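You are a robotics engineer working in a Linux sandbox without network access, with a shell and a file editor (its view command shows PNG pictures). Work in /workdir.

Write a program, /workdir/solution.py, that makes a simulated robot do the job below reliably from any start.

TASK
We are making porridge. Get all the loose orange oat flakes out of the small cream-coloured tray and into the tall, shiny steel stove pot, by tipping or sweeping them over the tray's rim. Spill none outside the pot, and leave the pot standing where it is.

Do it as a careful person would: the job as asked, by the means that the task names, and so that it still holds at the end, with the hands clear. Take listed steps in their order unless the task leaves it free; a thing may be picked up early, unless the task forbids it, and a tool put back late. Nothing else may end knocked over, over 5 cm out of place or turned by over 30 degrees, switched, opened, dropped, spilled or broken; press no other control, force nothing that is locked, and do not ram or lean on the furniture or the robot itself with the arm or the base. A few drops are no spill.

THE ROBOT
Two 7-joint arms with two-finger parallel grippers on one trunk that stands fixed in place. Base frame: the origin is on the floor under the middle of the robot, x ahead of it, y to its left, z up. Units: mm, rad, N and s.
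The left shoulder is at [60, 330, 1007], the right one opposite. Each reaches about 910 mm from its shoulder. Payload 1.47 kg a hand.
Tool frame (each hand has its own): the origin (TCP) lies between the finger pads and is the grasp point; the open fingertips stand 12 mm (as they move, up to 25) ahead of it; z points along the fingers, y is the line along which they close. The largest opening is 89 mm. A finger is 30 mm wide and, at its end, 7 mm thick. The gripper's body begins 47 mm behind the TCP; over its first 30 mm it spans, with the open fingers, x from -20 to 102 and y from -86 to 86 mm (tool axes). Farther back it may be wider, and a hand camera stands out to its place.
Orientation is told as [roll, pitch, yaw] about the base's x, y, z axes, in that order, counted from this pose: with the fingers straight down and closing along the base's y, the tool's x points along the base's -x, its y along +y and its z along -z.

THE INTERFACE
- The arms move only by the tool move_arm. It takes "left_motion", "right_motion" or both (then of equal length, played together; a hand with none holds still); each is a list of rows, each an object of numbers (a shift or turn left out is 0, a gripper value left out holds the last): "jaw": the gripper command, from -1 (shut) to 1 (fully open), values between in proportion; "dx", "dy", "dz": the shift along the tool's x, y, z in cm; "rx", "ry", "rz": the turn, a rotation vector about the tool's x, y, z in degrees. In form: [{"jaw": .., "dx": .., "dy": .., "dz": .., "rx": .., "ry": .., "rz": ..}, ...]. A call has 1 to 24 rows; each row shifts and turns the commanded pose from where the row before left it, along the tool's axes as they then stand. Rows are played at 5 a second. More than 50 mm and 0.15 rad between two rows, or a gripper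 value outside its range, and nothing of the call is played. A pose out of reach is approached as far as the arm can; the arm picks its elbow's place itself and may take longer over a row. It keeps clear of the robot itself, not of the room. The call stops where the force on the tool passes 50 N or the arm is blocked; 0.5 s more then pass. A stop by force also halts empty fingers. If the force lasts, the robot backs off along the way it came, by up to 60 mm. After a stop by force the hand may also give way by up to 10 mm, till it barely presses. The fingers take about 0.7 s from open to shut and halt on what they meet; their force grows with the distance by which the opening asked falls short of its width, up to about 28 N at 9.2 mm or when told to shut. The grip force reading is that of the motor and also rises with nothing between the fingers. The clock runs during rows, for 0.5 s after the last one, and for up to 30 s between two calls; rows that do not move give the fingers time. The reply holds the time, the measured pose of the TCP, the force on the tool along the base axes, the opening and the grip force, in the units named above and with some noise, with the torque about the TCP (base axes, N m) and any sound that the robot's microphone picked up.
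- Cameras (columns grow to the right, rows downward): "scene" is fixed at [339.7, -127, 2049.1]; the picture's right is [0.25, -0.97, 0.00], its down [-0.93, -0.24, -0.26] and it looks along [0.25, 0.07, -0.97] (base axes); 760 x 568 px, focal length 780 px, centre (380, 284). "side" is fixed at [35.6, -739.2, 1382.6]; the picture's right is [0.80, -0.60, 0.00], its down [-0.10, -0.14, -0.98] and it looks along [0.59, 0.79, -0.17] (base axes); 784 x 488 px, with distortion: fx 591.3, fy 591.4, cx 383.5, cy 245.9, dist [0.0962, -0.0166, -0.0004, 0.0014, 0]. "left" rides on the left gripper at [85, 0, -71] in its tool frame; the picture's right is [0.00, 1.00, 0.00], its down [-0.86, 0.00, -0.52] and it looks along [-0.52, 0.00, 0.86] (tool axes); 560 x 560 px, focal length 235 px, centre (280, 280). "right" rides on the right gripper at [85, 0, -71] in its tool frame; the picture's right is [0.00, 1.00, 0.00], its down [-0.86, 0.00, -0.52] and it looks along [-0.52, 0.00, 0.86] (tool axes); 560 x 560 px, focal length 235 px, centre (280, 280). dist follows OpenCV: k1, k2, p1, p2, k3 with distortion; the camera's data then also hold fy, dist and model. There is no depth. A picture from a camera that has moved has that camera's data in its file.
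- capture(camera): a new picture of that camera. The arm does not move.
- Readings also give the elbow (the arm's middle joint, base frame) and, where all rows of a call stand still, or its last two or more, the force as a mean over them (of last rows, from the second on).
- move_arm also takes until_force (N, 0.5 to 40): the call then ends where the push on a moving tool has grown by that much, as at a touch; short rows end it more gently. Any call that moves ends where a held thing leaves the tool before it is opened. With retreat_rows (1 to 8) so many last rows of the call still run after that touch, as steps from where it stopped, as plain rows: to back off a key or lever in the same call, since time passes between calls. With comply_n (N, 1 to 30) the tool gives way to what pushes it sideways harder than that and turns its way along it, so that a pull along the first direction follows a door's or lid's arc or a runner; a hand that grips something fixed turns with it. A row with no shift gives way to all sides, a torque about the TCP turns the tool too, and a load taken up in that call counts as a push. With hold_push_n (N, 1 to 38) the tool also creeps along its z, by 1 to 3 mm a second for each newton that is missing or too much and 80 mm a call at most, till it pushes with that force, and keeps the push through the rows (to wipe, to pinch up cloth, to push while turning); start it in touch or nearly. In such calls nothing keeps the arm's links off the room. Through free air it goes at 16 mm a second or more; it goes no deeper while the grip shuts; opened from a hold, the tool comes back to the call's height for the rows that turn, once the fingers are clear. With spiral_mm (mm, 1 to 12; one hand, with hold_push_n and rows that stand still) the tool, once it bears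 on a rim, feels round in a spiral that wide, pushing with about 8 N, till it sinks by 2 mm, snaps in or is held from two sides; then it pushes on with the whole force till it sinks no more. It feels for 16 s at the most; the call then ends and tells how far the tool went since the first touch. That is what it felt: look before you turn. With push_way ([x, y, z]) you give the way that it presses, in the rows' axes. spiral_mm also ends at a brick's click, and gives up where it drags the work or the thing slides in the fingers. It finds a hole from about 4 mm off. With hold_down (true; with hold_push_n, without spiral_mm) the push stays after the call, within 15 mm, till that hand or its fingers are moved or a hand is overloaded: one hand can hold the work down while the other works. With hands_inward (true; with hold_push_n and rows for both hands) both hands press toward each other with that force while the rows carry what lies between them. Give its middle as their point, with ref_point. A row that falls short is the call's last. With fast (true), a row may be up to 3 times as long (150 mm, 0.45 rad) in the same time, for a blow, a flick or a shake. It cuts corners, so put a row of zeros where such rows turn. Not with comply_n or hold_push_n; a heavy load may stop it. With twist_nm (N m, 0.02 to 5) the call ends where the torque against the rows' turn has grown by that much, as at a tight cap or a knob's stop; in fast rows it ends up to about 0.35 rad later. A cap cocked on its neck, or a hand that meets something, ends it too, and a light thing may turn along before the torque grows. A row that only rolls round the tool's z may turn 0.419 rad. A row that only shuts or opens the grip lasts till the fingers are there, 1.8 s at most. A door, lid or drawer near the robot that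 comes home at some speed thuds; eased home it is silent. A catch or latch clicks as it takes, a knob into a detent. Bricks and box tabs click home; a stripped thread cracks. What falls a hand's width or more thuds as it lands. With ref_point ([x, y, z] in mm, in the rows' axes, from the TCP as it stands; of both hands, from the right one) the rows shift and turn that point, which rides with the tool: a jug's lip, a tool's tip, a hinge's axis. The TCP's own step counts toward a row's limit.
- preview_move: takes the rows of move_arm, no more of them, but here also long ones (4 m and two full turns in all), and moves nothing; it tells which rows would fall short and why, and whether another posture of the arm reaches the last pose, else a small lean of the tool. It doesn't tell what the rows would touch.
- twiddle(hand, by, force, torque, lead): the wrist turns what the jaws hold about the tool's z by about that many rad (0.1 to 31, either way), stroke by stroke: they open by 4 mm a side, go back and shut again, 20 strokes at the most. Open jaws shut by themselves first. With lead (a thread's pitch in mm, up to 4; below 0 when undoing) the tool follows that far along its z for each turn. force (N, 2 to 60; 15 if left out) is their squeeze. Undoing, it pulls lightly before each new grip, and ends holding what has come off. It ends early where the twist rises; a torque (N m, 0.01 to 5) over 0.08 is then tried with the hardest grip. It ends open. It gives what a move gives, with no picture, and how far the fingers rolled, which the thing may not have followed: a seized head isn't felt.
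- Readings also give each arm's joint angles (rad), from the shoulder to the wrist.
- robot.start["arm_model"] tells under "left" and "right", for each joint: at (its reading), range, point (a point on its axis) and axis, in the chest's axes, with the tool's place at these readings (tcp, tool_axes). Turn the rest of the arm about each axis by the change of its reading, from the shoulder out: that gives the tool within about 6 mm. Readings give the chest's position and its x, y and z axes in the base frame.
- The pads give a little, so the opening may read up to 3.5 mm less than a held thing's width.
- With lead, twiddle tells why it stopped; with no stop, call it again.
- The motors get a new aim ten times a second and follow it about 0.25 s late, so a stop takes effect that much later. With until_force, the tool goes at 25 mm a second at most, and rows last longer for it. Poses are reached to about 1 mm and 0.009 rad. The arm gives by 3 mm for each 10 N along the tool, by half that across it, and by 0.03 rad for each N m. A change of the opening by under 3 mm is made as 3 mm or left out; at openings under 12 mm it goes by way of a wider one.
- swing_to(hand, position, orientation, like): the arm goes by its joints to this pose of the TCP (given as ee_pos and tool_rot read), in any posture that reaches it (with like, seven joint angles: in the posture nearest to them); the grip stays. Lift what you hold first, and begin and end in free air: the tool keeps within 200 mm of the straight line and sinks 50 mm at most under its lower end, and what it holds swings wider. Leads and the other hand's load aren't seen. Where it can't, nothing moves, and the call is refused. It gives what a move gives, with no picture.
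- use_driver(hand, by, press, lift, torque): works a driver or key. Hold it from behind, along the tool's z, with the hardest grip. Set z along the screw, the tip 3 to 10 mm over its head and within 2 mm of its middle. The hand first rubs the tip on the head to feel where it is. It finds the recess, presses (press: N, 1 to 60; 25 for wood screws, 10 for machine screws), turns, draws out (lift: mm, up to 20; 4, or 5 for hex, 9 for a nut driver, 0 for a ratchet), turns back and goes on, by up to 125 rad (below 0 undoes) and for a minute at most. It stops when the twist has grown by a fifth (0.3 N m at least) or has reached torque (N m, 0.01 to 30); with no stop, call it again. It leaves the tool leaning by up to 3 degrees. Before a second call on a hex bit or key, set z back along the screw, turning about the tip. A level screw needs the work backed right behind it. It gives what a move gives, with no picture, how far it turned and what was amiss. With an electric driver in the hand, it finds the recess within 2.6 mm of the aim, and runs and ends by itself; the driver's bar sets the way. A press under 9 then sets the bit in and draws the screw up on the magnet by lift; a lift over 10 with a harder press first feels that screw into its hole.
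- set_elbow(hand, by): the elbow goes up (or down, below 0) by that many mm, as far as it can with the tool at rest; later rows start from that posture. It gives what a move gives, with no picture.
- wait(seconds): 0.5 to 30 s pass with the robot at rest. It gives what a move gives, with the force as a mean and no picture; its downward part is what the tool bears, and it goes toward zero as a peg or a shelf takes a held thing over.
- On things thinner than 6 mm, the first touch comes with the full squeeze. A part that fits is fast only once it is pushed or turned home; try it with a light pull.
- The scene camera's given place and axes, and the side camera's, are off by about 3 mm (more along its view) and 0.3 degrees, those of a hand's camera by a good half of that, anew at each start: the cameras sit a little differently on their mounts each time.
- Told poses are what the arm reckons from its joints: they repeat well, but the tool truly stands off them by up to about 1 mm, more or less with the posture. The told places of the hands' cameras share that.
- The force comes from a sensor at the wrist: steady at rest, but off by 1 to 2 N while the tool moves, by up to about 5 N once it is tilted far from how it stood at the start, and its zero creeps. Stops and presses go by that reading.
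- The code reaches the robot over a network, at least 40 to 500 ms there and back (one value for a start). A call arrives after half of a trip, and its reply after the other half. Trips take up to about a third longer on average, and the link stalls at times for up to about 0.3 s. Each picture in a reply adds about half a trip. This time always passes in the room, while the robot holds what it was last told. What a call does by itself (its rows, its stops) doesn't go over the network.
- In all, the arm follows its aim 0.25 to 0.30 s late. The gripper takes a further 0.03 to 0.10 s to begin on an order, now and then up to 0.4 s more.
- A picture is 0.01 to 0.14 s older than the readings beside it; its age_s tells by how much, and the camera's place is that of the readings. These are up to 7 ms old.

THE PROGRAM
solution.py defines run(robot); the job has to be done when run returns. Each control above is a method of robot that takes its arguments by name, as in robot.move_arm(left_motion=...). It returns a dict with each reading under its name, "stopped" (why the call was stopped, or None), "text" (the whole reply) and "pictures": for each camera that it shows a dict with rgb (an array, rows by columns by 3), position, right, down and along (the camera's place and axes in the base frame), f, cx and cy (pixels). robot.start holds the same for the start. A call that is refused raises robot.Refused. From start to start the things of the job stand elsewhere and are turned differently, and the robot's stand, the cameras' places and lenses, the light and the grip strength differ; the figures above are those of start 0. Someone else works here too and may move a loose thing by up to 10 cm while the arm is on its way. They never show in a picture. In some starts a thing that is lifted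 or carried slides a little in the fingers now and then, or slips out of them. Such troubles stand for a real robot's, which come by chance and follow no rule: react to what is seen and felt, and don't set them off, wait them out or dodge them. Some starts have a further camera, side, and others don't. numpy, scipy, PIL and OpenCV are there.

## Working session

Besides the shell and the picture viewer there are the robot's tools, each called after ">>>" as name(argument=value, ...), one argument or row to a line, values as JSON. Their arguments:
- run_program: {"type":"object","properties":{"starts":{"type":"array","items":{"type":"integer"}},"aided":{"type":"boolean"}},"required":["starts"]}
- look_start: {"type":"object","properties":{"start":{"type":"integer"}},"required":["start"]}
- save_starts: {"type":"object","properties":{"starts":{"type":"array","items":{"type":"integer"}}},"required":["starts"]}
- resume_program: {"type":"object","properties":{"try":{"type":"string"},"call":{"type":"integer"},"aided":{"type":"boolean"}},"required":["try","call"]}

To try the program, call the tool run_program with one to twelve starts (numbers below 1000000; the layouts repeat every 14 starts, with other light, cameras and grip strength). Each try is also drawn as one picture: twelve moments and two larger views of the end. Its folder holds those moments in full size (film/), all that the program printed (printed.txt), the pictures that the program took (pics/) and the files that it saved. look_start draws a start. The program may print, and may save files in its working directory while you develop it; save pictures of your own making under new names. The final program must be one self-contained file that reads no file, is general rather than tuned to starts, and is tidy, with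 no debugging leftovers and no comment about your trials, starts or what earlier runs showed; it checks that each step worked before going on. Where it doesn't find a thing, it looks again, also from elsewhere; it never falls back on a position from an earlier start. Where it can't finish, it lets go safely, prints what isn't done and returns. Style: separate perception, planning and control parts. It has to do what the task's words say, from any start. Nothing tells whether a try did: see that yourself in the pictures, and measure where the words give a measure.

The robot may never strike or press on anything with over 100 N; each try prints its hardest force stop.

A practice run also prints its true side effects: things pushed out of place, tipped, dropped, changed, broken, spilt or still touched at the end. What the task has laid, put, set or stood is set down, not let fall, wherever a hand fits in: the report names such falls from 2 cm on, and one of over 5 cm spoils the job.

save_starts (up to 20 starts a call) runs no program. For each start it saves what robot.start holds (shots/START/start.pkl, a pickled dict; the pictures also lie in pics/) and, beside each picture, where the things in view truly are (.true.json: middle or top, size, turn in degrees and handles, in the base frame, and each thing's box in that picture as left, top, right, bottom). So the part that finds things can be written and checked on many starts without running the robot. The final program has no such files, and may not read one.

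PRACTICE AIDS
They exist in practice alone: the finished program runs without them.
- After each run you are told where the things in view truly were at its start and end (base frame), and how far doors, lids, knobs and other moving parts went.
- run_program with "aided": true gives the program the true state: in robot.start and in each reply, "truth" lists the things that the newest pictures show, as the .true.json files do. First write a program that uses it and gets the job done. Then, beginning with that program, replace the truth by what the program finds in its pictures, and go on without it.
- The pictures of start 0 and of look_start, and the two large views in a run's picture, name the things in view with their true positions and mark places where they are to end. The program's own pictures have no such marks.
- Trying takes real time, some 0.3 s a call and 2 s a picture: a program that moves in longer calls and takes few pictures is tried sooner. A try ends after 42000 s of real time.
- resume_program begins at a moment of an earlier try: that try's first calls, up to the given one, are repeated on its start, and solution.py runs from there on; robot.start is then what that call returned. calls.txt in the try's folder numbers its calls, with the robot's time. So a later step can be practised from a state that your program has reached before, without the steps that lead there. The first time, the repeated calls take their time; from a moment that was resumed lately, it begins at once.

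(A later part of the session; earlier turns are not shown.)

```bash
cd /workdir && sed -n 1000,1446p solution.py
```

```text
def tool_of(readings, hand):
    rotation = Rotation.from_euler("xyz", readings[hand + "_tool_rot"]).as_matrix()
    return pose(rotation @ FINGERS_DOWN, readings[hand + "_ee_pos"])


def row_between(a, b):
    step = np.linalg.inv(a) @ b
    values = np.r_[step[:3, 3] / 10.0, np.degrees(rotvec(step[:3, :3]))]
    return dict(zip(("dx", "dy", "dz", "rx", "ry", "rz"), values.tolist()))


def pace(path, speed):
    """Cut a path into calls: lists of poses, one a row, that start and end softly."""
    effort = np.array([max(np.divide(gap(a, b), speed)) for a, b in zip(path, path[1:])])
    marks = np.r_[0.0, np.cumsum(effort + 1e-9)]
    count = int(np.ceil(marks[-1] / (MAX_ROWS - 3)))
    rows = min(MAX_ROWS, int(np.ceil(marks[-1] / count)) + 2)
    ramp = np.minimum(1.0, np.minimum(np.arange(rows), np.arange(rows)[::-1]) / 3.0 + 1.0 / 3.0)
    calls = []
    for call in range(count):
        poses = []
        for mark in (call + np.cumsum(ramp) / ramp.sum()) * marks[-1] / count:
            k = min(np.searchsorted(marks, mark), len(effort))
            share = (mark - marks[k - 1]) / (marks[k] - marks[k - 1])
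            a, b = path[k - 1], path[k]
            part = Rotation.from_rotvec(share * rotvec(a[:3, :3].T @ b[:3, :3])).as_matrix()
            poses.append(pose(a[:3, :3] @ part, a[:3, 3] + share * (b[:3, 3] - a[:3, 3])))
        calls.append(poses)
    return calls


class Upset(Exception):
    """Something is not as planned: the robot has to step back, look again and plan anew."""


class Unfinished(Exception):
    """The job cannot be carried on."""


class Body:
    """The robot's controls in terms of poses and views, and its newest readings."""

    def __init__(self, robot):
        self.robot = robot
        self.readings = robot.start
        cameras = robot.start["pictures"]
        self.mounts = {hand: np.linalg.inv(self.tool(hand)) @ camera_frame(cameras[hand]) for hand in HANDS}
        self.mount_errors = {hand: np.zeros(3) for hand in HANDS}

    def tool(self, hand):
        return tool_of(self.readings, hand)

    def posture(self, hand):
        return np.array(self.readings[hand + "_joint angles"])

    def opening(self, hand):
        return self.readings[hand + "_gripper_width"]

    def view(self, camera):
        """A new view; that of a hand's camera knows where its tool is and leaves out the fingers."""
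        view = View(self.robot.capture(camera=camera)["pictures"][camera])
        if camera in HANDS:
            view.tool = view.frame @ np.linalg.inv(self.mounts[camera])
            view.frame = view.frame @ pose(None, self.mount_errors[camera])
            for shape in hand_shapes(self.opening(camera)):
                view.hide(carry(view.tool, shape))
        return view

    def play(self, hand, rows, **options):
        self.readings = self.robot.move_arm(**{hand + "_motion": rows}, **options)
        return self.readings["stopped"]

    def try_move(self, hand, path, speed, **options):
        """Lead the tool through these poses; gives why it didn't get there, or None."""
        for poses in pace([self.tool(hand), *path], speed):
            rows = [row_between(a, b) for a, b in zip([self.tool(hand)] + poses, poses)]
            stopped = self.play(hand, rows, **options)
            if stopped:
                return stopped
        distance, angle = gap(self.tool(hand), path[-1])
        return "the arm fell short" if distance > 6.0 or angle > 0.05 else None

    def set_jaws(self, hand, opening):
        self.play(hand, [{"jaw": 2.0 * opening / MAX_OPENING - 1.0}, {}, {}])


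APPROACH_OPENING = 28.0
LEAST_DEPTH = 11.0    # how far the fingers must reach down the wall for a pour to begin
FLAKE_AREA = 15       # square mm of orange in the tray that count as a flake
MOST_STEPS = 14
POUR_STAGES = np.radians([55.0, 70.0, 80.0, 92.0, 104.0, 118.0])
UTMOST_TILTS = np.radians([155.0, 150.0, 145.0, 140.0])


def turned_like(tray, other):
    """Of the two frames that fit the tray, the one whose x points the way of the other's."""
    return tray if tray[:3, 0] @ other[:3, 0] > 0.0 else tray @ pose(turn(UP, np.pi))


class Handling:
    """One hand takes the tray, pours from it or moves it, and sets it down."""

    def __init__(self, job, plan):
        self.job, self.body, self.plan = job, job.body, plan
        self.hand, self.arm = plan.hand, job.arms[plan.hand]
        self.grip = plan.grasp.tool
        self.poured = False

    @property
    def tool(self):
        return self.body.tool(self.hand)

    @property
    def posture(self):
        return self.body.posture(self.hand)

    @property
    def holding(self):
        return TRAY_WALL - 2.2 < self.body.opening(self.hand) < APPROACH_OPENING / 2.0

    @property
    def tray(self):
        """The pose of the tray while it is held."""
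        return self.tool @ np.linalg.inv(self.grip)

    def try_move(self, path, speed, **options):
        return self.body.try_move(self.hand, path, speed, **options)

    def move(self, path, speed, **options):
        trouble = self.try_move(path, speed, **options)
        if trouble:
            raise Upset(trouble)

    def carry_out(self):
        self.approach()
        try:
            self.take()
            if self.plan.pour is None:
                self.skim(self.plan.goal)
            else:
                self.empty()
        finally:
            self.let_go()

    def approach(self):
        """Bring the open fingers high over the tray, and see that it and the pot are still in place."""
        self.body.set_jaws(self.hand, APPROACH_OPENING)
        raised = lift_path(self.arm, self.job.room, self.job.tray @ self.grip)[-1]
        self.move(crossing(self.arm, self.tool, raised, spin_between(self.tool, raised, self.plan.roll)), BRISK)
        view = self.body.view(self.hand)
        self.confirm_tray(view, 28.0)
        view.hide_tray(self.job.tray)
        self.job.confirm_pot(view)

    def confirm_tray(self, view, tolerance):
        tray = locate_standing_tray(view, self.job.tray)
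        if tray is None or tray_shift(tray, self.job.tray) > tolerance:
            raise Upset("the tray is not where it was")
        self.job.tray = tray

    def take(self):
        """Lower the fingers astride the wall, shut them, and lift the tray just clear."""
        self.move(lift_path(self.arm, self.job.room, self.job.tray @ self.grip)[::-1], STEADY)
        self.confirm_tray(self.body.view(self.hand), 12.0)
        held = self.job.tray @ self.grip
        self.move([shifted(held, UP * (HOVER - 10.0)), held], GENTLE, until_force=6.0)
        self.body.set_jaws(self.hand, 0.0)
        if not self.holding:
            raise Upset("the fingers missed the tray's wall")
        self.calibrate()
        self.job.note_home(self.tray)
        self.move([shifted(self.tool, UP * SKIM)], GENTLE)
        self.check_grip()

    def calibrate(self):
        """The tray stands level with its wall between the pads: what the camera sees otherwise is its own error."""
        view = self.body.view(self.hand)
        in_hand = locate_held_tray(view, np.linalg.inv(self.grip))
        if in_hand is None:
            raise Upset("the tray is not seen between the fingers")
        tray, closing = view.tool @ in_hand, view.tool[:3, 1]
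        error = UP * (WORKTOP_Z + TRAY_HEIGHT - tray[2, 3]) - closing * (in_hand @ self.grip)[1, 3]
        if np.linalg.norm(error) > 10.0:
            raise Upset("the tray does not sit in the fingers as it should")
        self.body.mount_errors[self.hand] += view.frame[:3, :3].T @ error
        standing = standing_tray(*(tray[:3, 3] + error)[:2], heading_of(view.tool @ np.linalg.inv(self.grip)))
        self.grip = np.linalg.inv(standing) @ view.tool

    def follow_grip(self):
        """Look at the held tray and follow it where it has slid; gives the view."""
        view = self.body.view(self.hand)
        in_hand = follow_slide(view, np.linalg.inv(self.grip))
        self.grip = np.linalg.inv(in_hand)
        return view

    def check_grip(self):
        """Make sure that the tray is still held, and firmly if it has yet to be poured from; gives the view."""
        if not self.holding:
            raise Upset("the tray has left the fingers")
        view = self.follow_grip()
        if not self.poured and finger_depth(self.grip) < LEAST_DEPTH:
            raise Upset("the tray is sliding out of the fingers")
        return view

    def skim(self, goal):
        """Carry the tray just above the worktop to over the goal."""
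        tray = standing_tray(*self.tray[:2, 3], heading_of(self.tray))
        self.move(skim_path(tray, goal) @ self.grip, SKIMMING)
        self.check_grip()

    def empty(self):
        """Carry the tray to the pot and tip it till no flake is left in it."""
        self.move(lift_path(self.arm, self.job.room, shifted(self.tool, -UP * SKIM)), STEADY)
        self.check_grip()
        pour = self.aim()
        for _ in range(3):
            try:
                self.tip(pour)
            finally:
                self.job.emptied = self.holding and len(find_flakes(self.follow_grip(), self.tray)) < FLAKE_AREA
            if self.job.emptied or not self.holding:
                return

    def aim(self):
        """Bring the tray over the pot at the aiming tilt, following the pot if it has moved; gives the pour."""
        for _ in range(4):
            trial = Trial(self.arm, self.job.room, self.posture[None])
            pours = plan_pours(trial, self.tool, self.plan.grasp, self.grip, self.job.flake_end)
            _, pour = min(pours, key=lambda option: option[0], default=(np.inf, None))
            if pour is None:
                raise Upset("the pot cannot be reached with this grasp")
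            planned = self.job.room.pot
            goal = self.pour_path(pour, planned, [AIM_TILT])[0]
            self.move(crossing(self.arm, self.tool, goal, spin_between(self.tool, goal)), STEADY)
            if not self.sight_pot():
                self.peek(pour)
            if np.linalg.norm(self.job.room.pot - planned) < 20.0:
                return pour
        raise Upset("the pot keeps moving")

    def sight_pot(self):
        """Check the grip and measure the pot in the same picture; tells whether the pot was seen."""
        view = self.check_grip()
        view.hide_tray(self.tray)
        pot = follow_pot(view, self.job.room.hob, self.job.room.pot)
        if pot is not None:
            self.job.room = replace(self.job.room, pot=pot)
        return pot is not None

    def peek(self, pour):
        """Hold the tray aside where it hides the pot from the camera."""
        start = self.tool
        for way, distance in ((np.pi, 50.0), (np.pi / 2.0, 70.0), (-np.pi / 2.0, 70.0)):
            aside = distance * np.array([np.cos(pour.heading + way), np.sin(pour.heading + way), 0.2])
            self.move([drawn_in(self.arm, shifted(start, aside))], STEADY)
            if self.sight_pot():
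                return
        raise Upset("the pot is not seen from the hand")

    def pour_path(self, pour, pot, tilts):
        tilts = np.asarray(tilts)
        return pour_path(self.arm, pour.poses(pot, tilts), tilts, self.grip)

    def tip(self, pour):
        """Tip the tray in stages, looking between them, and come back to the aiming tilt."""
        pot, tilt = self.job.room.pot, AIM_TILT
        try:
            self.move(self.pour_path(pour, pot, [tilt]), GENTLE)
            for goal in (*POUR_STAGES, self.utmost_tilt(pour)):
                path = self.pour_path(pour, pot, np.linspace(tilt, goal, 7))[1:]
                self.poured |= goal > DIP_TILT
                self.move(path, TRICKLE if CENTRED_TILT < goal < FULL_TILT else SLOW, until_force=6.0)
                tilt = goal
                if tilt < np.pi / 2.0:
                    self.sight_pot()
                else:
                    self.check_grip()
                if np.linalg.norm(self.job.room.pot - pot) > 20.0:
                    raise Upset("the pot has moved")
                pot = self.job.room.pot
        finally:
            self.tip_back(pour, pot)

    def tip_back(self, pour, pot):
        """Come back to the aiming tilt, above the way in, and higher still if the tray touches the pot."""
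        for lift in (12.0, 30.0):
            tilts = np.linspace(np.arccos(np.clip(self.tray[2, 2], -1.0, 1.0)), AIM_TILT, 12)
            path = shifted(self.pour_path(pour, pot, tilts), UP * lift)
            if self.try_move([shifted(self.tool, UP * 12.0), *path], STEADY, until_force=8.0) is None:
                return

    def utmost_tilt(self, pour):
        """The greatest tilt that the arm can go on to."""
        room = self.job.room
        for utmost in UTMOST_TILTS:
            path = self.pour_path(pour, room.pot, np.linspace(AIM_TILT, utmost, 12))
            if np.isfinite(Trial(self.arm, room, self.posture[None]).follow(path, self.grip).cost[0]):
                return utmost
        return FULL_TILT

    def bring_back(self):
        """Carry the tray from high up to over where it was taken, or as near to there as is free; gives that place."""
        place = landing_place(self.arm, self.posture, self.job.room, self.job.tray, self.grip)
        way_up = lift_path(self.arm, self.job.room, place @ self.grip)
        self.try_move(free_way(self.arm, self.posture, way_up[-1])[0], STEADY)
        if self.holding:
            self.try_move(way_up[::-1], STEADY)
        return place

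    def set_down(self):
        """Lower the tray, level, till the worktop bears it."""
        high = self.tray[2, 3] > WORKTOP_Z + TRAY_HEIGHT + HOVER
        place = self.bring_back() if high else self.tray
        self.job.tray = standing_tray(*place[:2, 3], heading_of(place))
        for height, speed, force in ((SKIM, GENTLE, 4.0), (-8.0, TRICKLE, 3.0)):
            if self.holding:
                self.follow_grip()
                self.try_move([shifted(self.job.tray @ self.grip, UP * height)], speed, until_force=force)

    def let_go(self):
        """Set the tray down if it is held, open the fingers and take the hand straight up."""
        if self.holding:
            self.set_down()
        self.body.set_jaws(self.hand, APPROACH_OPENING)
        rise = max(self.job.room.carry_height - self.tool[2, 3], 10.0)
        way_up = [shifted(self.tool, UP * min(rise, HOVER)), drawn_in(self.arm, shifted(self.tool, UP * rise))]
        self.try_move(way_up, STEADY)


class Job:
    """Looks at the room, takes the next step, and looks again until the job is done."""

    def __init__(self, robot):
        self.body = Body(robot)
        self.arms = {hand: Arm(robot.start, hand) for hand in HANDS}
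        self.parked, self.setbacks = set(), []
        self.room = self.tray = self.home = None
        self.flake_end, self.emptied, self.spilt = 0.0, False, False

    def do(self):
        for _ in range(MOST_STEPS):
            self.survey()
            plan = self.next_step()
            if plan is None:
                return
            self.park(*(hand for hand in HANDS if hand != plan.hand))
            self.parked.discard(plan.hand)
            try:
                Handling(self, plan).carry_out()
            except Upset as upset:
                self.setbacks.append((plan.hand, plan.grasp.site))
                print(f"Looking again: {upset}.")
            self.park(plan.hand)
        raise Unfinished("it went wrong too often")

    def park(self, *hands):
        for hand in hands:
            if hand not in self.parked:
                self.body.try_move(hand, parking_way(self.arms[hand], self.body.posture(hand)), BRISK)
                self.parked.add(hand)

    def views(self):
        """Views of the hob from ever more places."""
        for camera in ("scene", *HANDS):
            yield self.body.view(camera)
        for hand in HANDS:
            self.park(*HANDS)
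            yield self.body.view("scene")
            self.parked.discard(hand)
            self.body.try_move(hand, lookout_way(self.arms[hand], self.body.posture(hand)), BRISK)
            view = self.body.view(hand)
            self.park(hand)
            yield view

    def survey(self):
        """Find the hob, the pot, the tray and the flakes."""
        hob = self.room and self.room.hob
        tray = pot = None
        views, searched = [], 0
        for view in self.views():
            views.append(view)
            hob = find_hob(views) if hob is None else hob
            if hob is None:
                continue
            for fresh in views[searched:]:
                tray = self.seek_tray(fresh, hob) if tray is None else tray
                pot = find_pot(fresh, hob, open_cells(hob)) if pot is None else pot
            searched = len(views)
            if tray is not None and pot is not None:
                self.room = Room(hob, pot)
                self.spilt |= len(find_strays(view, hob, pot, tray)) > 0
                return
        raise Unfinished(f"the {'hob' if hob is None else 'tray' if tray is None else 'pot'} was not found")

    def seek_tray(self, view, hob):
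        """Note where the tray stands and at which end its flakes lie; gives its pose, or None."""
        tray = find_tray(view, open_cells(hob))
        if tray is None:
            return None
        self.tray = tray if self.tray is None else turned_like(tray, self.tray)
        flakes = find_flakes(view, self.tray)
        self.emptied = self.emptied and len(flakes) < FLAKE_AREA
        self.flake_end = np.sign(flakes[:, 0].mean()) if len(flakes) >= FLAKE_AREA else 0.0
        return self.tray

    def confirm_pot(self, view):
        """Make sure that the pot is not seen elsewhere, in this view or else in the scene camera's."""
        pot = follow_pot(view, self.room.hob, self.room.pot)
        if pot is None:
            pot = follow_pot(self.body.view("scene"), self.room.hob, self.room.pot)
        if pot is not None and np.linalg.norm(pot - self.room.pot) > 25.0:
            raise Upset("the pot is not where it was")

    def note_home(self, tray):
        """The tray belongs where it is first taken up."""
        if self.home is None:
            self.home = standing_tray(*tray[:2, 3], heading_of(tray))

    def next_step(self):
        """The plan for what is to be done next, or None when all is done."""
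        postures = {hand: self.body.posture(hand) for hand in HANDS}
        planner = Planner(self.arms, postures, self.room, self.flake_end, self.setbacks)
        if not self.emptied:
            plan = planner.next_step(self.tray, planner.pouring)
            if plan is None:
                raise Unfinished("no way was found to tip the tray into the pot")
            return plan
        if self.home is None or tray_shift(self.tray, self.home) < AT_HOME:
            return None
        plan = planner.next_step(self.tray, lambda tray: planner.returning(tray, self.home))
        if plan is None:
            raise Unfinished("no way was found to put the tray back")
        return plan


def run(robot):
    job = Job(robot)
    try:
        job.do()
    except (Unfinished, robot.Refused) as trouble:
        undone = "the tray and the pot are not seen in their places" if job.emptied else "the tray is not emptied"
        print(f"Not done: {undone}, as {trouble}.")
        return
    if job.spilt:
        print("Not done: the tray is empty and back in its place, but some flakes lie outside the pot.")
    else:
        print("Done: the flakes are in the pot and the tray is back in its place.")
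```

>>> run_program(
  starts=[401,402,403,404,405,406,407,408,409,410,411,412],
)

```text
start 401: the program ran to its end; ended at 116 s after 48 calls; force stops 0; side effects: none; picture: runs/029_start401/film.png
truly, at the start (base frame, mm): nut tray middle [637.0, 100.0, 921.0], turned -67.0 degrees; steel stove pot middle [665.0, -258.0, 999.0], turned 15.0 degrees
truly, at the end (base frame, mm): nut tray middle [636.0, 100.0, 921.0], turned -66.0 degrees; steel stove pot middle [665.0, -258.0, 999.0], turned 15.0 degrees; capsule coffee machine capsule lid middle [735.0, -590.0, 1184.0], turned to -0.0 degrees (shut 0.0, open 75.0)
truly, parts that move: hob front left dial turns from -165 (shut) to 0 (open) degrees: 0 at the start, 0 to 0 on the way, 0 at the end; hob back left dial turns from -165 (shut) to 0 (open) degrees: 0 at the start, 0 to 0 on the way, 0 at the end; hob back right dial turns from -165 (shut) to 0 (open) degrees: 0 at the start, 0 to 0 on the way, 0 at the end; hob front right dial turns from -165 (shut) to 0 (open) degrees: 0 at the start, 0 to 0 on the way, 0 at the end; cooker hood pull-out screen slides from 0 (shut) to 160 (open) mm: 0 at the start, 0 to 0 on the way, 0 at the end; capsule coffee machine capsule lid turns from 0 (shut) to 75 (open) degrees: -0 at the start, -0 to -0 on the way, -0 at the end; capsule coffee machine espresso key slides from 0 (shut) to 2 (open) mm: -0 at the start, -0 to -0 on the way, -0 at the end; capsule coffee machine lungo key slides from 0 (shut) to 2 (open) mm: -0 at the start, -0 to -0 on the way, -0 at the end
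Done: the flakes are in the pot and the tray is back in its place.

start 402: the program ran to its end; ended at 122 s after 49 calls; force stops 0; side effects: none; picture: runs/029_start402/film.png
truly, at the start (base frame, mm): nut tray middle [687.0, 100.0, 921.0], turned 22.0 degrees; steel stove pot middle [735.0, -149.0, 999.0], turned -42.0 degrees
truly, at the end (base frame, mm): nut tray middle [686.0, 101.0, 921.0], turned 22.0 degrees; steel stove pot middle [735.0, -149.0, 999.0], turned -42.0 degrees
truly, parts that move: hob front left dial turns from -165 (shut) to 0 (open) degrees: 0 at the start, 0 to 0 on the way, 0 at the end; hob back left dial turns from -165 (shut) to 0 (open) degrees: 0 at the start, 0 to 0 on the way, 0 at the end; hob back right dial turns from -165 (shut) to 0 (open) degrees: 0 at the start, 0 to 0 on the way, 0 at the end; hob front right dial turns from -165 (shut) to 0 (open) degrees: 0 at the start, 0 to 0 on the way, 0 at the end; cooker hood pull-out screen slides from 0 (shut) to 160 (open) mm: 0 at the start, 0 to 0 on the way, 0 at the end
Done: the flakes are in the pot and the tray is back in its place.

start 403: the program ran to its end; ended at 207 s after 97 calls; force stops 0; side effects: none; picture: runs/029_start403/film.png
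truly, at the start (base frame, mm): nut tray middle [733.0, 130.0, 921.0], turned 72.0 degrees; steel stove pot middle [702.0, -90.0, 999.0], turned -162.0 degrees
truly, at the end (base frame, mm): nut tray middle [731.0, 128.0, 921.0], turned 71.0 degrees; steel stove pot middle [702.0, -90.0, 999.0], turned -162.0 degrees
truly, parts that move: hob front left dial turns from -165 (shut) to 0 (open) degrees: 0 at the start, 0 to 0 on the way, 0 at the end; hob back left dial turns from -165 (shut) to 0 (open) degrees: 0 at the start, 0 to 0 on the way, 0 at the end; hob back right dial turns from -165 (shut) to 0 (open) degrees: 0 at the start, 0 to 0 on the way, 0 at the end; hob front right dial turns from -165 (shut) to 0 (open) degrees: 0 at the start, 0 to 0 on the way, 0 at the end; cooker hood pull-out screen slides from 0 (shut) to 160 (open) mm: 0 at the start, 0 to 0 on the way, 0 at the end
Done: the flakes are in the pot and the tray is back in its place.

start 404: the program ran to its end; ended at 209 s after 77 calls; force stops 0; side effects: none; picture: runs/029_start404/film.png
truly, at the start (base frame, mm): nut tray middle [634.0, 149.0, 921.0], turned 18.0 degrees; steel stove pot middle [697.0, -184.0, 999.0], turned 114.0 degrees
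truly, at the end (base frame, mm): nut tray middle [634.0, 148.0, 921.0], turned 18.0 degrees; steel stove pot middle [697.0, -184.0, 999.0], turned 114.0 degrees; capsule coffee machine capsule lid middle [735.0, -590.0, 1184.0], turned to -0.0 degrees (shut 0.0, open 75.0)
truly, parts that move: hob front left dial turns from -165 (shut) to 0 (open) degrees: 0 at the start, 0 to 0 on the way, 0 at the end; hob back left dial turns from -165 (shut) to 0 (open) degrees: 0 at the start, 0 to 0 on the way, 0 at the end; hob back right dial turns from -165 (shut) to 0 (open) degrees: 0 at the start, 0 to 0 on the way, 0 at the end; hob front right dial turns from -165 (shut) to 0 (open) degrees: 0 at the start, 0 to 0 on the way, 0 at the end; capsule coffee machine capsule lid turns from 0 (shut) to 75 (open) degrees: -0 at the start, -0 to -0 on the way, -0 at the end; cooker hood pull-out screen slides from 0 (shut) to 160 (open) mm: 0 at the start, 0 to 0 on the way, 0 at the end
Looking again: the tray is sliding out of the fingers.
Done: the flakes are in the pot and the tray is back in its place.

start 405: the program ran to its end; ended at 122 s after 48 calls; force stops 0; side effects: none; picture: runs/029_start405/film.png
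truly, at the start (base frame, mm): nut tray middle [629.0, 149.0, 921.0], turned -108.0 degrees; steel stove pot middle [753.0, -109.0, 999.0], turned -3.0 degrees
truly, at the end (base frame, mm): nut tray middle [632.0, 149.0, 921.0], turned -108.0 degrees; steel stove pot middle [753.0, -109.0, 999.0], turned -3.0 degrees
truly, parts that move: hob front left dial turns from -165 (shut) to 0 (open) degrees: 0 at the start, 0 to 0 on the way, 0 at the end; hob back left dial turns from -165 (shut) to 0 (open) degrees: 0 at the start, 0 to 0 on the way, 0 at the end; hob back right dial turns from -165 (shut) to 0 (open) degrees: 0 at the start, 0 to 0 on the way, 0 at the end; hob front right dial turns from -165 (shut) to 0 (open) degrees: 0 at the start, 0 to 0 on the way, 0 at the end; cooker hood pull-out screen slides from 0 (shut) to 160 (open) mm: 0 at the start, 0 to 0 on the way, 0 at the end; capsule coffee machine capsule lid turns from 0 (shut) to 75 (open) degrees: -0 at the start, -0 to -0 on the way, -0 at the end; capsule coffee machine espresso key slides from 0 (shut) to 2 (open) mm: -0 at the start, -0 to -0 on the way, -0 at the end; capsule coffee machine lungo key slides from 0 (shut) to 2 (open) mm: -0 at the start, -0 to -0 on the way, -0 at the end
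Done: the flakes are in the pot and the tray is back in its place.

start 406: the program ran to its end; ended at 133 s after 50 calls; force stops 0; side effects: none; picture: runs/029_start406/film.png
truly, at the start (base frame, mm): nut tray middle [669.0, 135.0, 921.0], turned 80.0 degrees; steel stove pot middle [678.0, -226.0, 999.0], turned 0.0 degrees
truly, at the end (base frame, mm): nut tray middle [669.0, 135.0, 921.0], turned 80.0 degrees; steel stove pot middle [678.0, -226.0, 999.0], turned 0.0 degrees; capsule coffee machine capsule lid middle [735.0, -540.0, 1184.0], turned to -0.0 degrees (shut 0.0, open 75.0)
truly, parts that move: hob front left dial turns from -165 (shut) to 0 (open) degrees: 0 at the start, 0 to 0 on the way, 0 at the end; hob back left dial turns from -165 (shut) to 0 (open) degrees: 0 at the start, 0 to 0 on the way, 0 at the end; hob back right dial turns from -165 (shut) to 0 (open) degrees: 0 at the start, 0 to 0 on the way, 0 at the end; hob front right dial turns from -165 (shut) to 0 (open) degrees: 0 at the start, 0 to 0 on the way, 0 at the end; cooker hood pull-out screen slides from 0 (shut) to 160 (open) mm: 0 at the start, 0 to 0 on the way, 0 at the end; capsule coffee machine capsule lid turns from 0 (shut) to 75 (open) degrees: -0 at the start, -0 to -0 on the way, -0 at the end
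Done: the flakes are in the pot and the tray is back in its place.

start 407: the program ran to its end; ended at 111 s after 47 calls; force stops 0; side effects: none; picture: runs/029_start407/film.png
truly, at the start (base frame, mm): nut tray middle [634.0, 158.0, 921.0], turned 177.0 degrees; steel stove pot middle [651.0, -119.0, 999.0], turned 164.0 degrees
truly, at the end (base frame, mm): nut tray middle [636.0, 158.0, 921.0], turned 177.0 degrees; steel stove pot middle [651.0, -119.0, 999.0], turned 164.0 degrees; capsule coffee machine capsule lid middle [735.0, -540.0, 1184.0], turned to -0.0 degrees (shut 0.0, open 75.0)
truly, parts that move: hob front left dial turns from -165 (shut) to 0 (open) degrees: 0 at the start, 0 to 0 on the way, 0 at the end; hob back left dial turns from -165 (shut) to 0 (open) degrees: 0 at the start, 0 to 0 on the way, 0 at the end; hob back right dial turns from -165 (shut) to 0 (open) degrees: 0 at the start, 0 to 0 on the way, 0 at the end; hob front right dial turns from -165 (shut) to 0 (open) degrees: 0 at the start, 0 to 0 on the way, 0 at the end; cooker hood pull-out screen slides from 0 (shut) to 160 (open) mm: 0 at the start, 0 to 0 on the way, 0 at the end; capsule coffee machine capsule lid turns from 0 (shut) to 75 (open) degrees: -0 at the start, -0 to -0 on the way, -0 at the end
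Done: the flakes are in the pot and the tray is back in its place.

start 408: the program ran to its end; ended at 204 s after 92 calls; force stops 0; side effects: none; picture: runs/029_start408/film.png
truly, at the start (base frame, mm): nut tray middle [700.0, 103.0, 921.0], turned -15.0 degrees; steel stove pot middle [752.0, -232.0, 999.0], turned -152.0 degrees
truly, at the end (base frame, mm): nut tray middle [701.0, 96.0, 921.0], turned -15.0 degrees; steel stove pot middle [752.0, -232.0, 999.0], turned -152.0 degrees
truly, parts that move: hob front left dial turns from -165 (shut) to 0 (open) degrees: 0 at the start, 0 to 0 on the way, 0 at the end; hob back left dial turns from -165 (shut) to 0 (open) degrees: 0 at the start, 0 to 0 on the way, 0 at the end; hob back right dial turns from -165 (shut) to 0 (open) degrees: 0 at the start, 0 to 0 on the way, 0 at the end; hob front right dial turns from -165 (shut) to 0 (open) degrees: 0 at the start, 0 to 0 on the way, 0 at the end; capsule coffee machine capsule lid turns from 0 (shut) to 75 (open) degrees: -0 at the start, -0 to -0 on the way, -0 at the end; cooker hood pull-out screen slides from 0 (shut) to 160 (open) mm: 0 at the start, 0 to 0 on the way, 0 at the end
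Looking again: the tray is sliding out of the fingers.
Looking again: the tray is sliding out of the fingers.
Done: the flakes are in the pot and the tray is back in its place.

start 409: the program ran to its end; ended at 122 s after 49 calls; force stops 0; side effects: none; picture: runs/029_start409/film.png
truly, at the start (base frame, mm): nut tray middle [645.0, 152.0, 921.0], turned 8.0 degrees; steel stove pot middle [745.0, -156.0, 999.0], turned -85.0 degrees
truly, at the end (base frame, mm): nut tray middle [647.0, 150.0, 921.0], turned 8.0 degrees; steel stove pot middle [745.0, -156.0, 999.0], turned -85.0 degrees; capsule coffee machine capsule lid middle [735.0, -590.0, 1184.0], turned to -0.0 degrees (shut 0.0, open 75.0)
truly, parts that move: hob front left dial turns from -165 (shut) to 0 (open) degrees: 0 at the start, 0 to 0 on the way, 0 at the end; hob back left dial turns from -165 (shut) to 0 (open) degrees: 0 at the start, 0 to 0 on the way, 0 at the end; hob back right dial turns from -165 (shut) to 0 (open) degrees: 0 at the start, 0 to 0 on the way, 0 at the end; hob front right dial turns from -165 (shut) to 0 (open) degrees: 0 at the start, 0 to 0 on the way, 0 at the end; cooker hood pull-out screen slides from 0 (shut) to 160 (open) mm: 0 at the start, 0 to 0 on the way, 0 at the end; capsule coffee machine capsule lid turns from 0 (shut) to 75 (open) degrees: -0 at the start, -0 to -0 on the way, -0 at the end
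Done: the flakes are in the pot and the tray is back in its place.

start 410: the program ran to its end; ended at 212 s after 94 calls; force stops 0; side effects: none; picture: runs/029_start410/film.png
truly, at the start (base frame, mm): nut tray middle [643.0, 226.0, 921.0], turned -51.0 degrees; steel stove pot middle [740.0, -125.0, 999.0], turned -83.0 degrees
truly, at the end (base frame, mm): nut tray middle [646.0, 223.0, 921.0], turned -51.0 degrees; steel stove pot middle [740.0, -125.0, 999.0], turned -83.0 degrees
truly, parts that move: hob front left dial turns from -165 (shut) to 0 (open) degrees: 0 at the start, 0 to 0 on the way, 0 at the end; hob back left dial turns from -165 (shut) to 0 (open) degrees: 0 at the start, 0 to 0 on the way, 0 at the end; hob back right dial turns from -165 (shut) to 0 (open) degrees: 0 at the start, 0 to 0 on the way, 0 at the end; hob front right dial turns from -165 (shut) to 0 (open) degrees: 0 at the start, 0 to 0 on the way, 0 at the end; capsule coffee machine capsule lid turns from 0 (shut) to 75 (open) degrees: -0 at the start, -0 to -0 on the way, -0 at the end; capsule coffee machine espresso key slides from 0 (shut) to 2 (open) mm: -0 at the start, -0 to -0 on the way, -0 at the end; cooker hood pull-out screen slides from 0 (shut) to 160 (open) mm: 0 at the start, 0 to 0 on the way, 0 at the end
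Done: the flakes are in the pot and the tray is back in its place.

start 411: the program ran to its end; ended at 120 s after 52 calls; force stops 0; side effects: none; picture: runs/029_start411/film.png
truly, at the start (base frame, mm): nut tray middle [752.0, -3.0, 921.0], turned 52.0 degrees; steel stove pot middle [780.0, -282.0, 999.0], turned 3.0 degrees
truly, at the end (base frame, mm): nut tray middle [753.0, -2.0, 921.0], turned 52.0 degrees; steel stove pot middle [780.0, -282.0, 999.0], turned 3.0 degrees
truly, parts that move: hob front left dial turns from -165 (shut) to 0 (open) degrees: 0 at the start, 0 to 0 on the way, 0 at the end; hob back left dial turns from -165 (shut) to 0 (open) degrees: 0 at the start, 0 to 0 on the way, 0 at the end; hob back right dial turns from -165 (shut) to 0 (open) degrees: 0 at the start, 0 to 0 on the way, 0 at the end; hob front right dial turns from -165 (shut) to 0 (open) degrees: 0 at the start, 0 to 0 on the way, 0 at the end; capsule coffee machine capsule lid turns from 0 (shut) to 75 (open) degrees: -0 at the start, -0 to -0 on the way, -0 at the end; cooker hood pull-out screen slides from 0 (shut) to 160 (open) mm: 0 at the start, 0 to 0 on the way, 0 at the end; capsule coffee machine espresso key slides from 0 (shut) to 2 (open) mm: -0 at the start, -0 to -0 on the way, -0 at the end; capsule coffee machine lungo key slides from 0 (shut) to 2 (open) mm: -0 at the start, -0 to -0 on the way, -0 at the end
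Done: the flakes are in the pot and the tray is back in its place.

start 412: the program ran to its end; ended at 119 s after 49 calls; force stops 0; side effects: none; picture: runs/029_start412/film.png
truly, at the start (base frame, mm): nut tray middle [678.0, 111.0, 921.0], turned -111.0 degrees; steel stove pot middle [642.0, -202.0, 999.0], turned -81.0 degrees
truly, at the end (base frame, mm): nut tray middle [678.0, 124.0, 921.0], turned -111.0 degrees; steel stove pot middle [642.0, -202.0, 999.0], turned -81.0 degrees; capsule coffee machine capsule lid middle [735.0, -590.0, 1184.0], turned to -0.0 degrees (shut 0.0, open 75.0)
truly, parts that move: hob front left dial turns from -165 (shut) to 0 (open) degrees: 0 at the start, 0 to 0 on the way, 0 at the end; hob back left dial turns from -165 (shut) to 0 (open) degrees: 0 at the start, 0 to 0 on the way, 0 at the end; hob back right dial turns from -165 (shut) to 0 (open) degrees: 0 at the start, 0 to 0 on the way, 0 at the end; hob front right dial turns from -165 (shut) to 0 (open) degrees: 0 at the start, 0 to 0 on the way, 0 at the end; cooker hood pull-out screen slides from 0 (shut) to 160 (open) mm: 0 at the start, 0 to 0 on the way, 0 at the end; capsule coffee machine capsule lid turns from 0 (shut) to 75 (open) degrees: -0 at the start, -0 to -0 on the way, -0 at the end
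Done: the flakes are in the pot and the tray is back in its place.
```

```bash
cd /workdir && python3 spill.py 029; cmp solution.py runs/029_start412/solution.py && echo same; tail -n 12 runs/029_start412/calls.txt | cut -c1-220
```

```text
401 in tray 0 stray cells per view [0, 0, 0, 0]
402 in tray 0 stray cells per view [0, 0, 0, 0]
403 in tray 0 stray cells per view [0, 0, 0, 0, 0, 0, 0, 0, 0, 0, 0]
404 in tray 0 stray cells per view [0, 0, 0, 0]
405 in tray 0 stray cells per view [0, 0, 0, 0]
406 in tray 0 stray cells per view [0, 0, 0, 0]
407 in tray 0 stray cells per view [0, 0, 0, 0]
408 in tray 0 stray cells per view [0, 0, 0, 0]
409 in tray 0 stray cells per view [0, 0, 0, 0]
410 in tray 0 stray cells per view [0, 0, 0, 0, 0, 0, 0, 0, 0, 0, 0]
411 in tray 0 stray cells per view [0, 0, 0, 0]
412 in tray 0 stray cells per view [0, 0, 0, 0]
same
38 93.1 s move_arm
39 97.1 s move_arm
40 100.2 s move_arm
41 100.2 s capture
42 102.9 s move_arm
43 103.0 s capture
44 105.4 s move_arm
45 106.8 s move_arm
46 110.0 s move_arm
47 114.3 s move_arm
48 118.6 s move_arm
49 118.7 s capture
```

View /workdir/v.png

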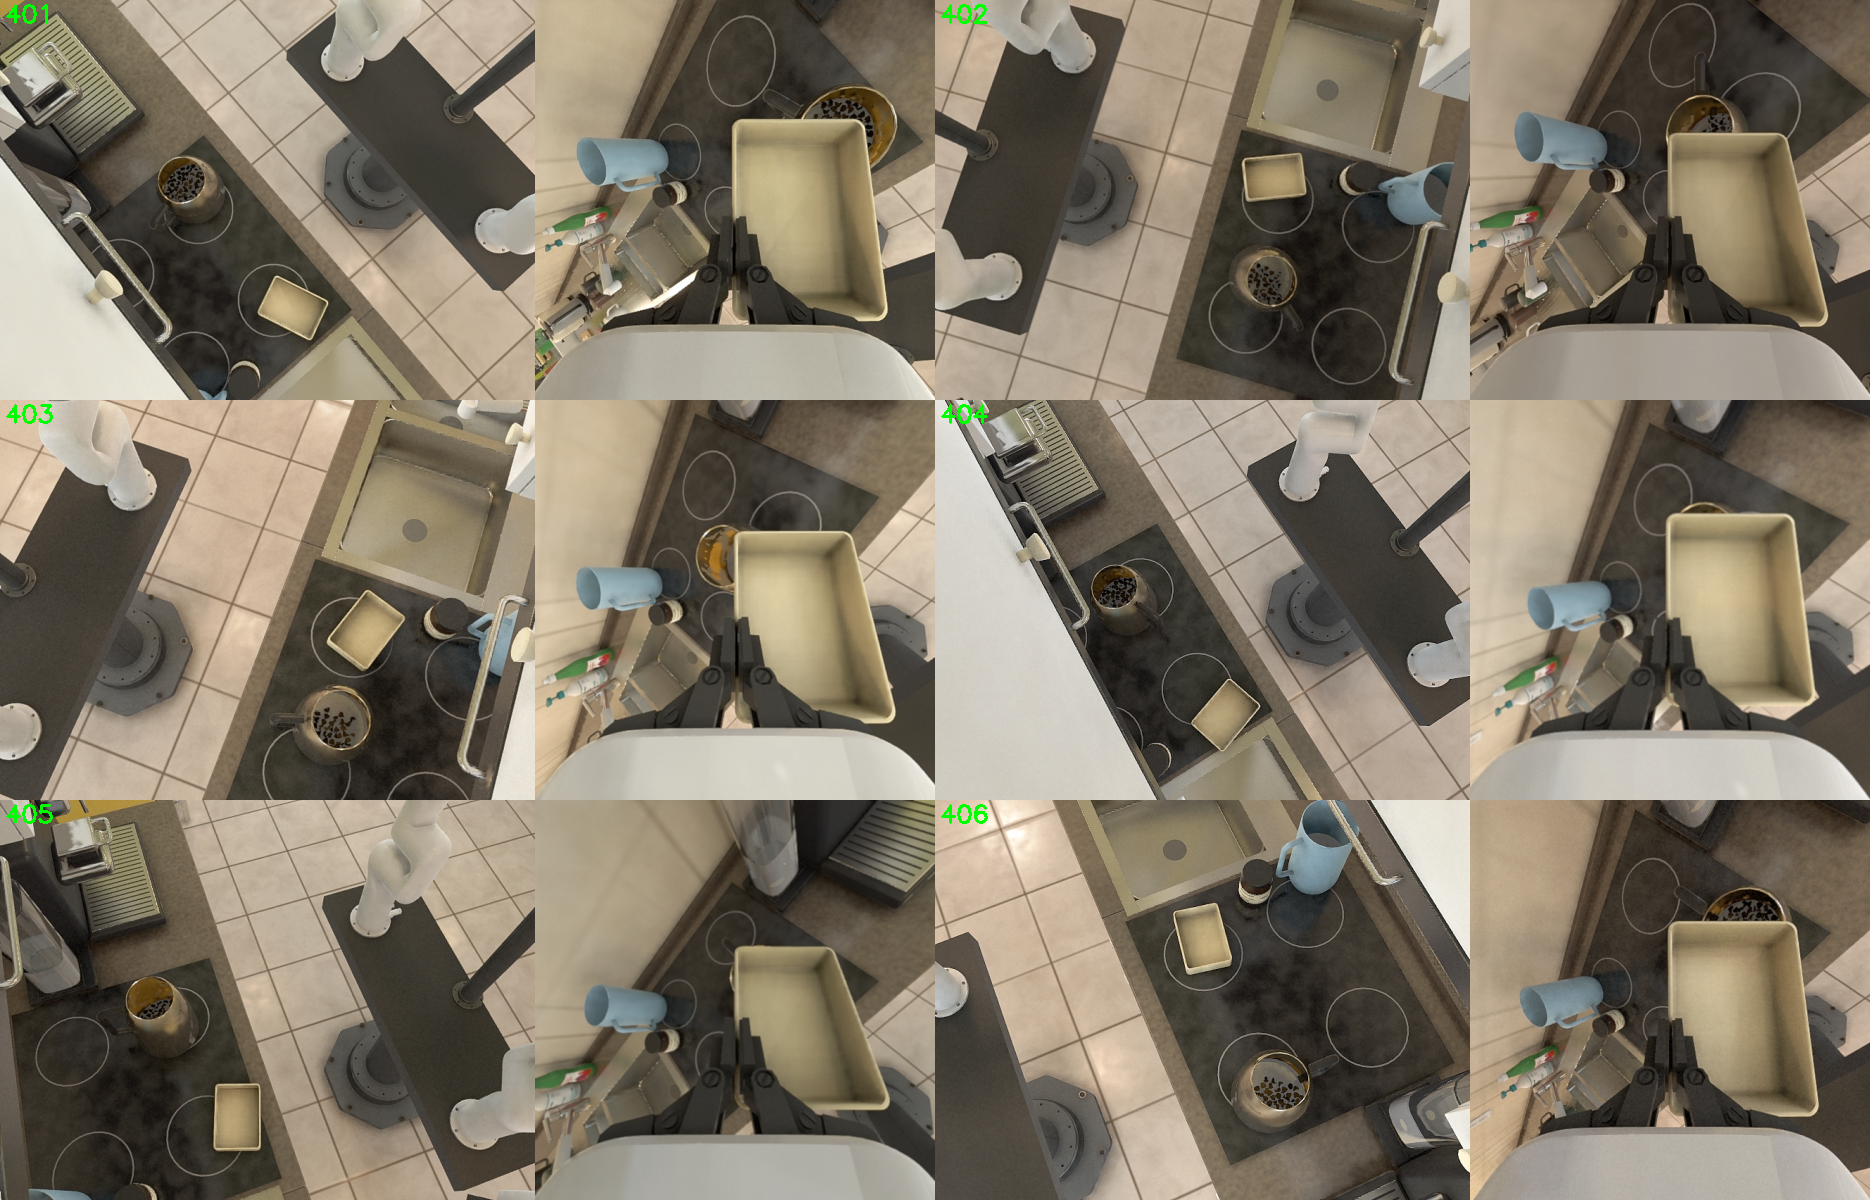

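View /workdir/v1.png

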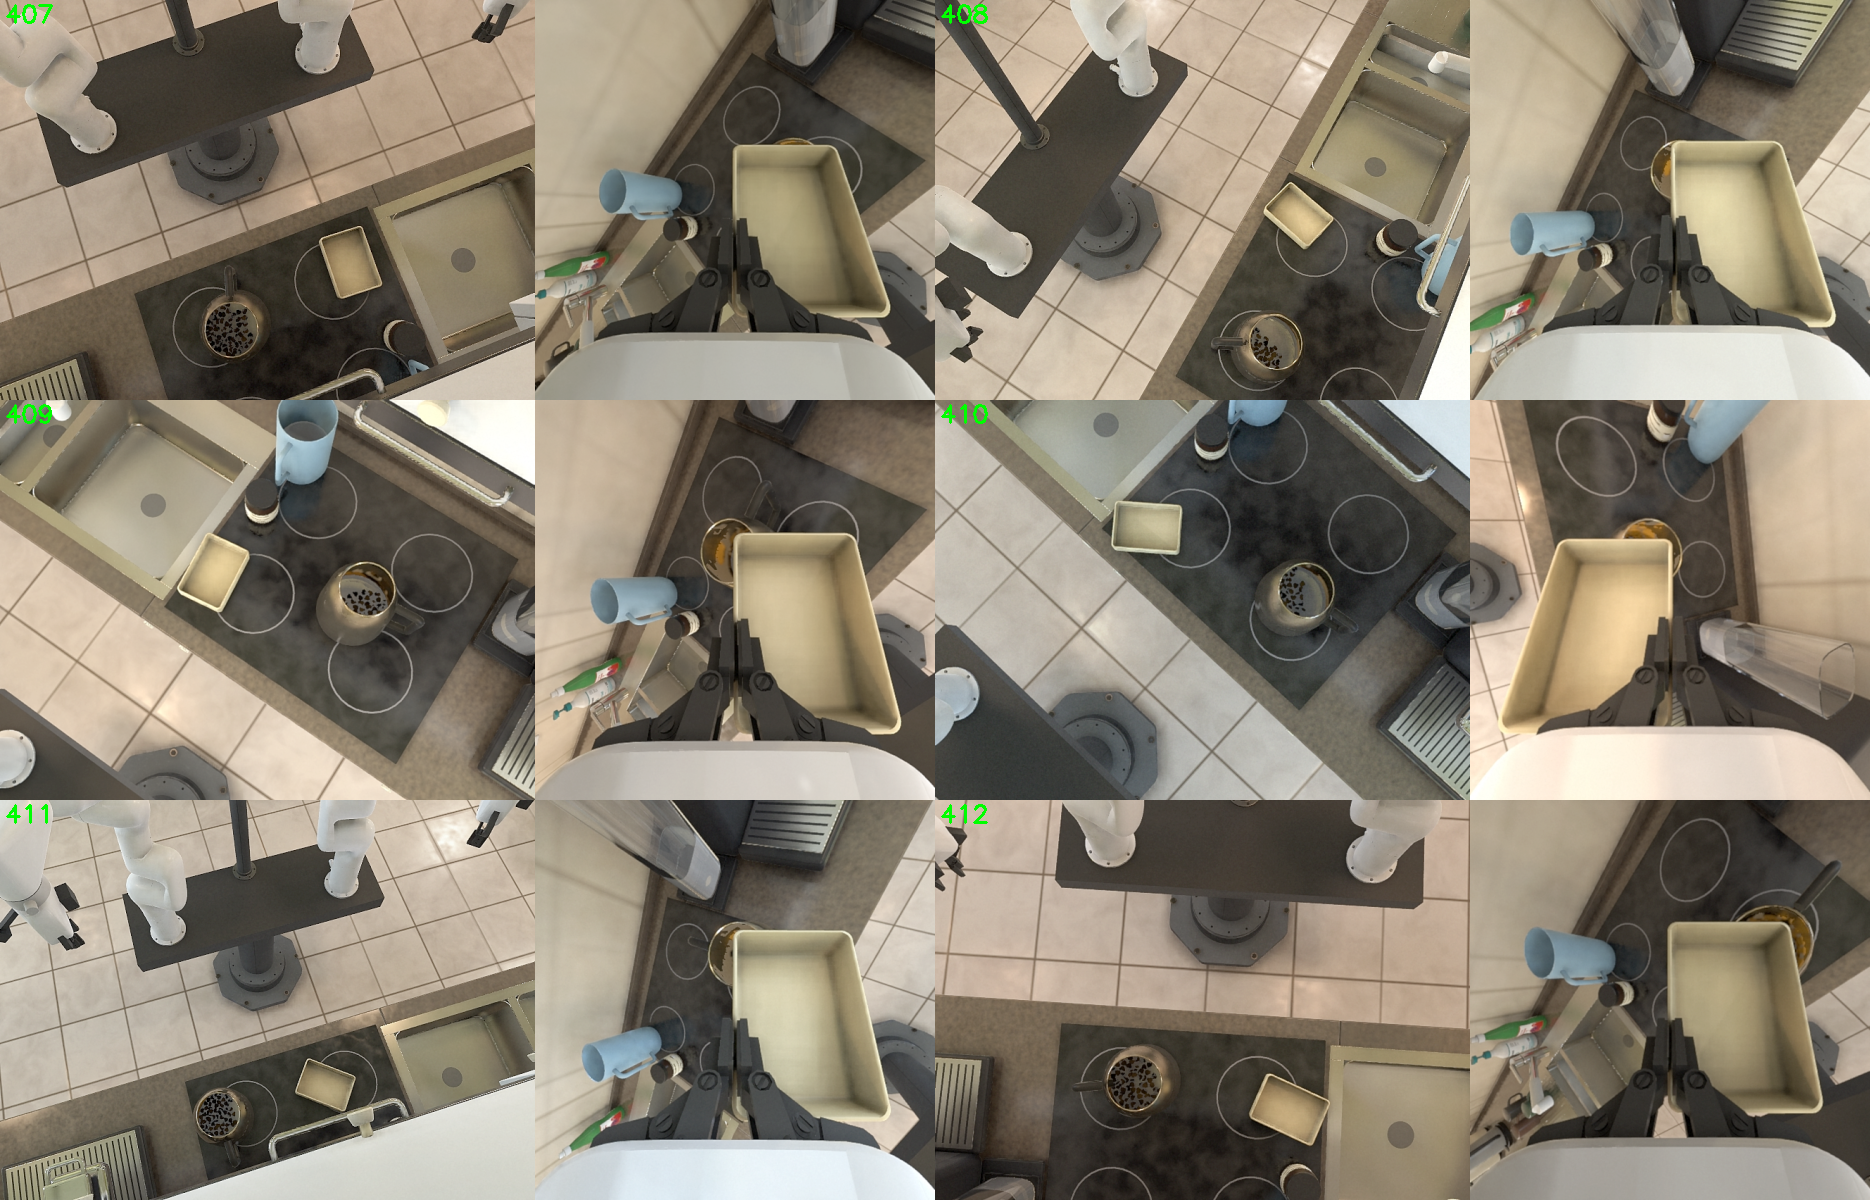

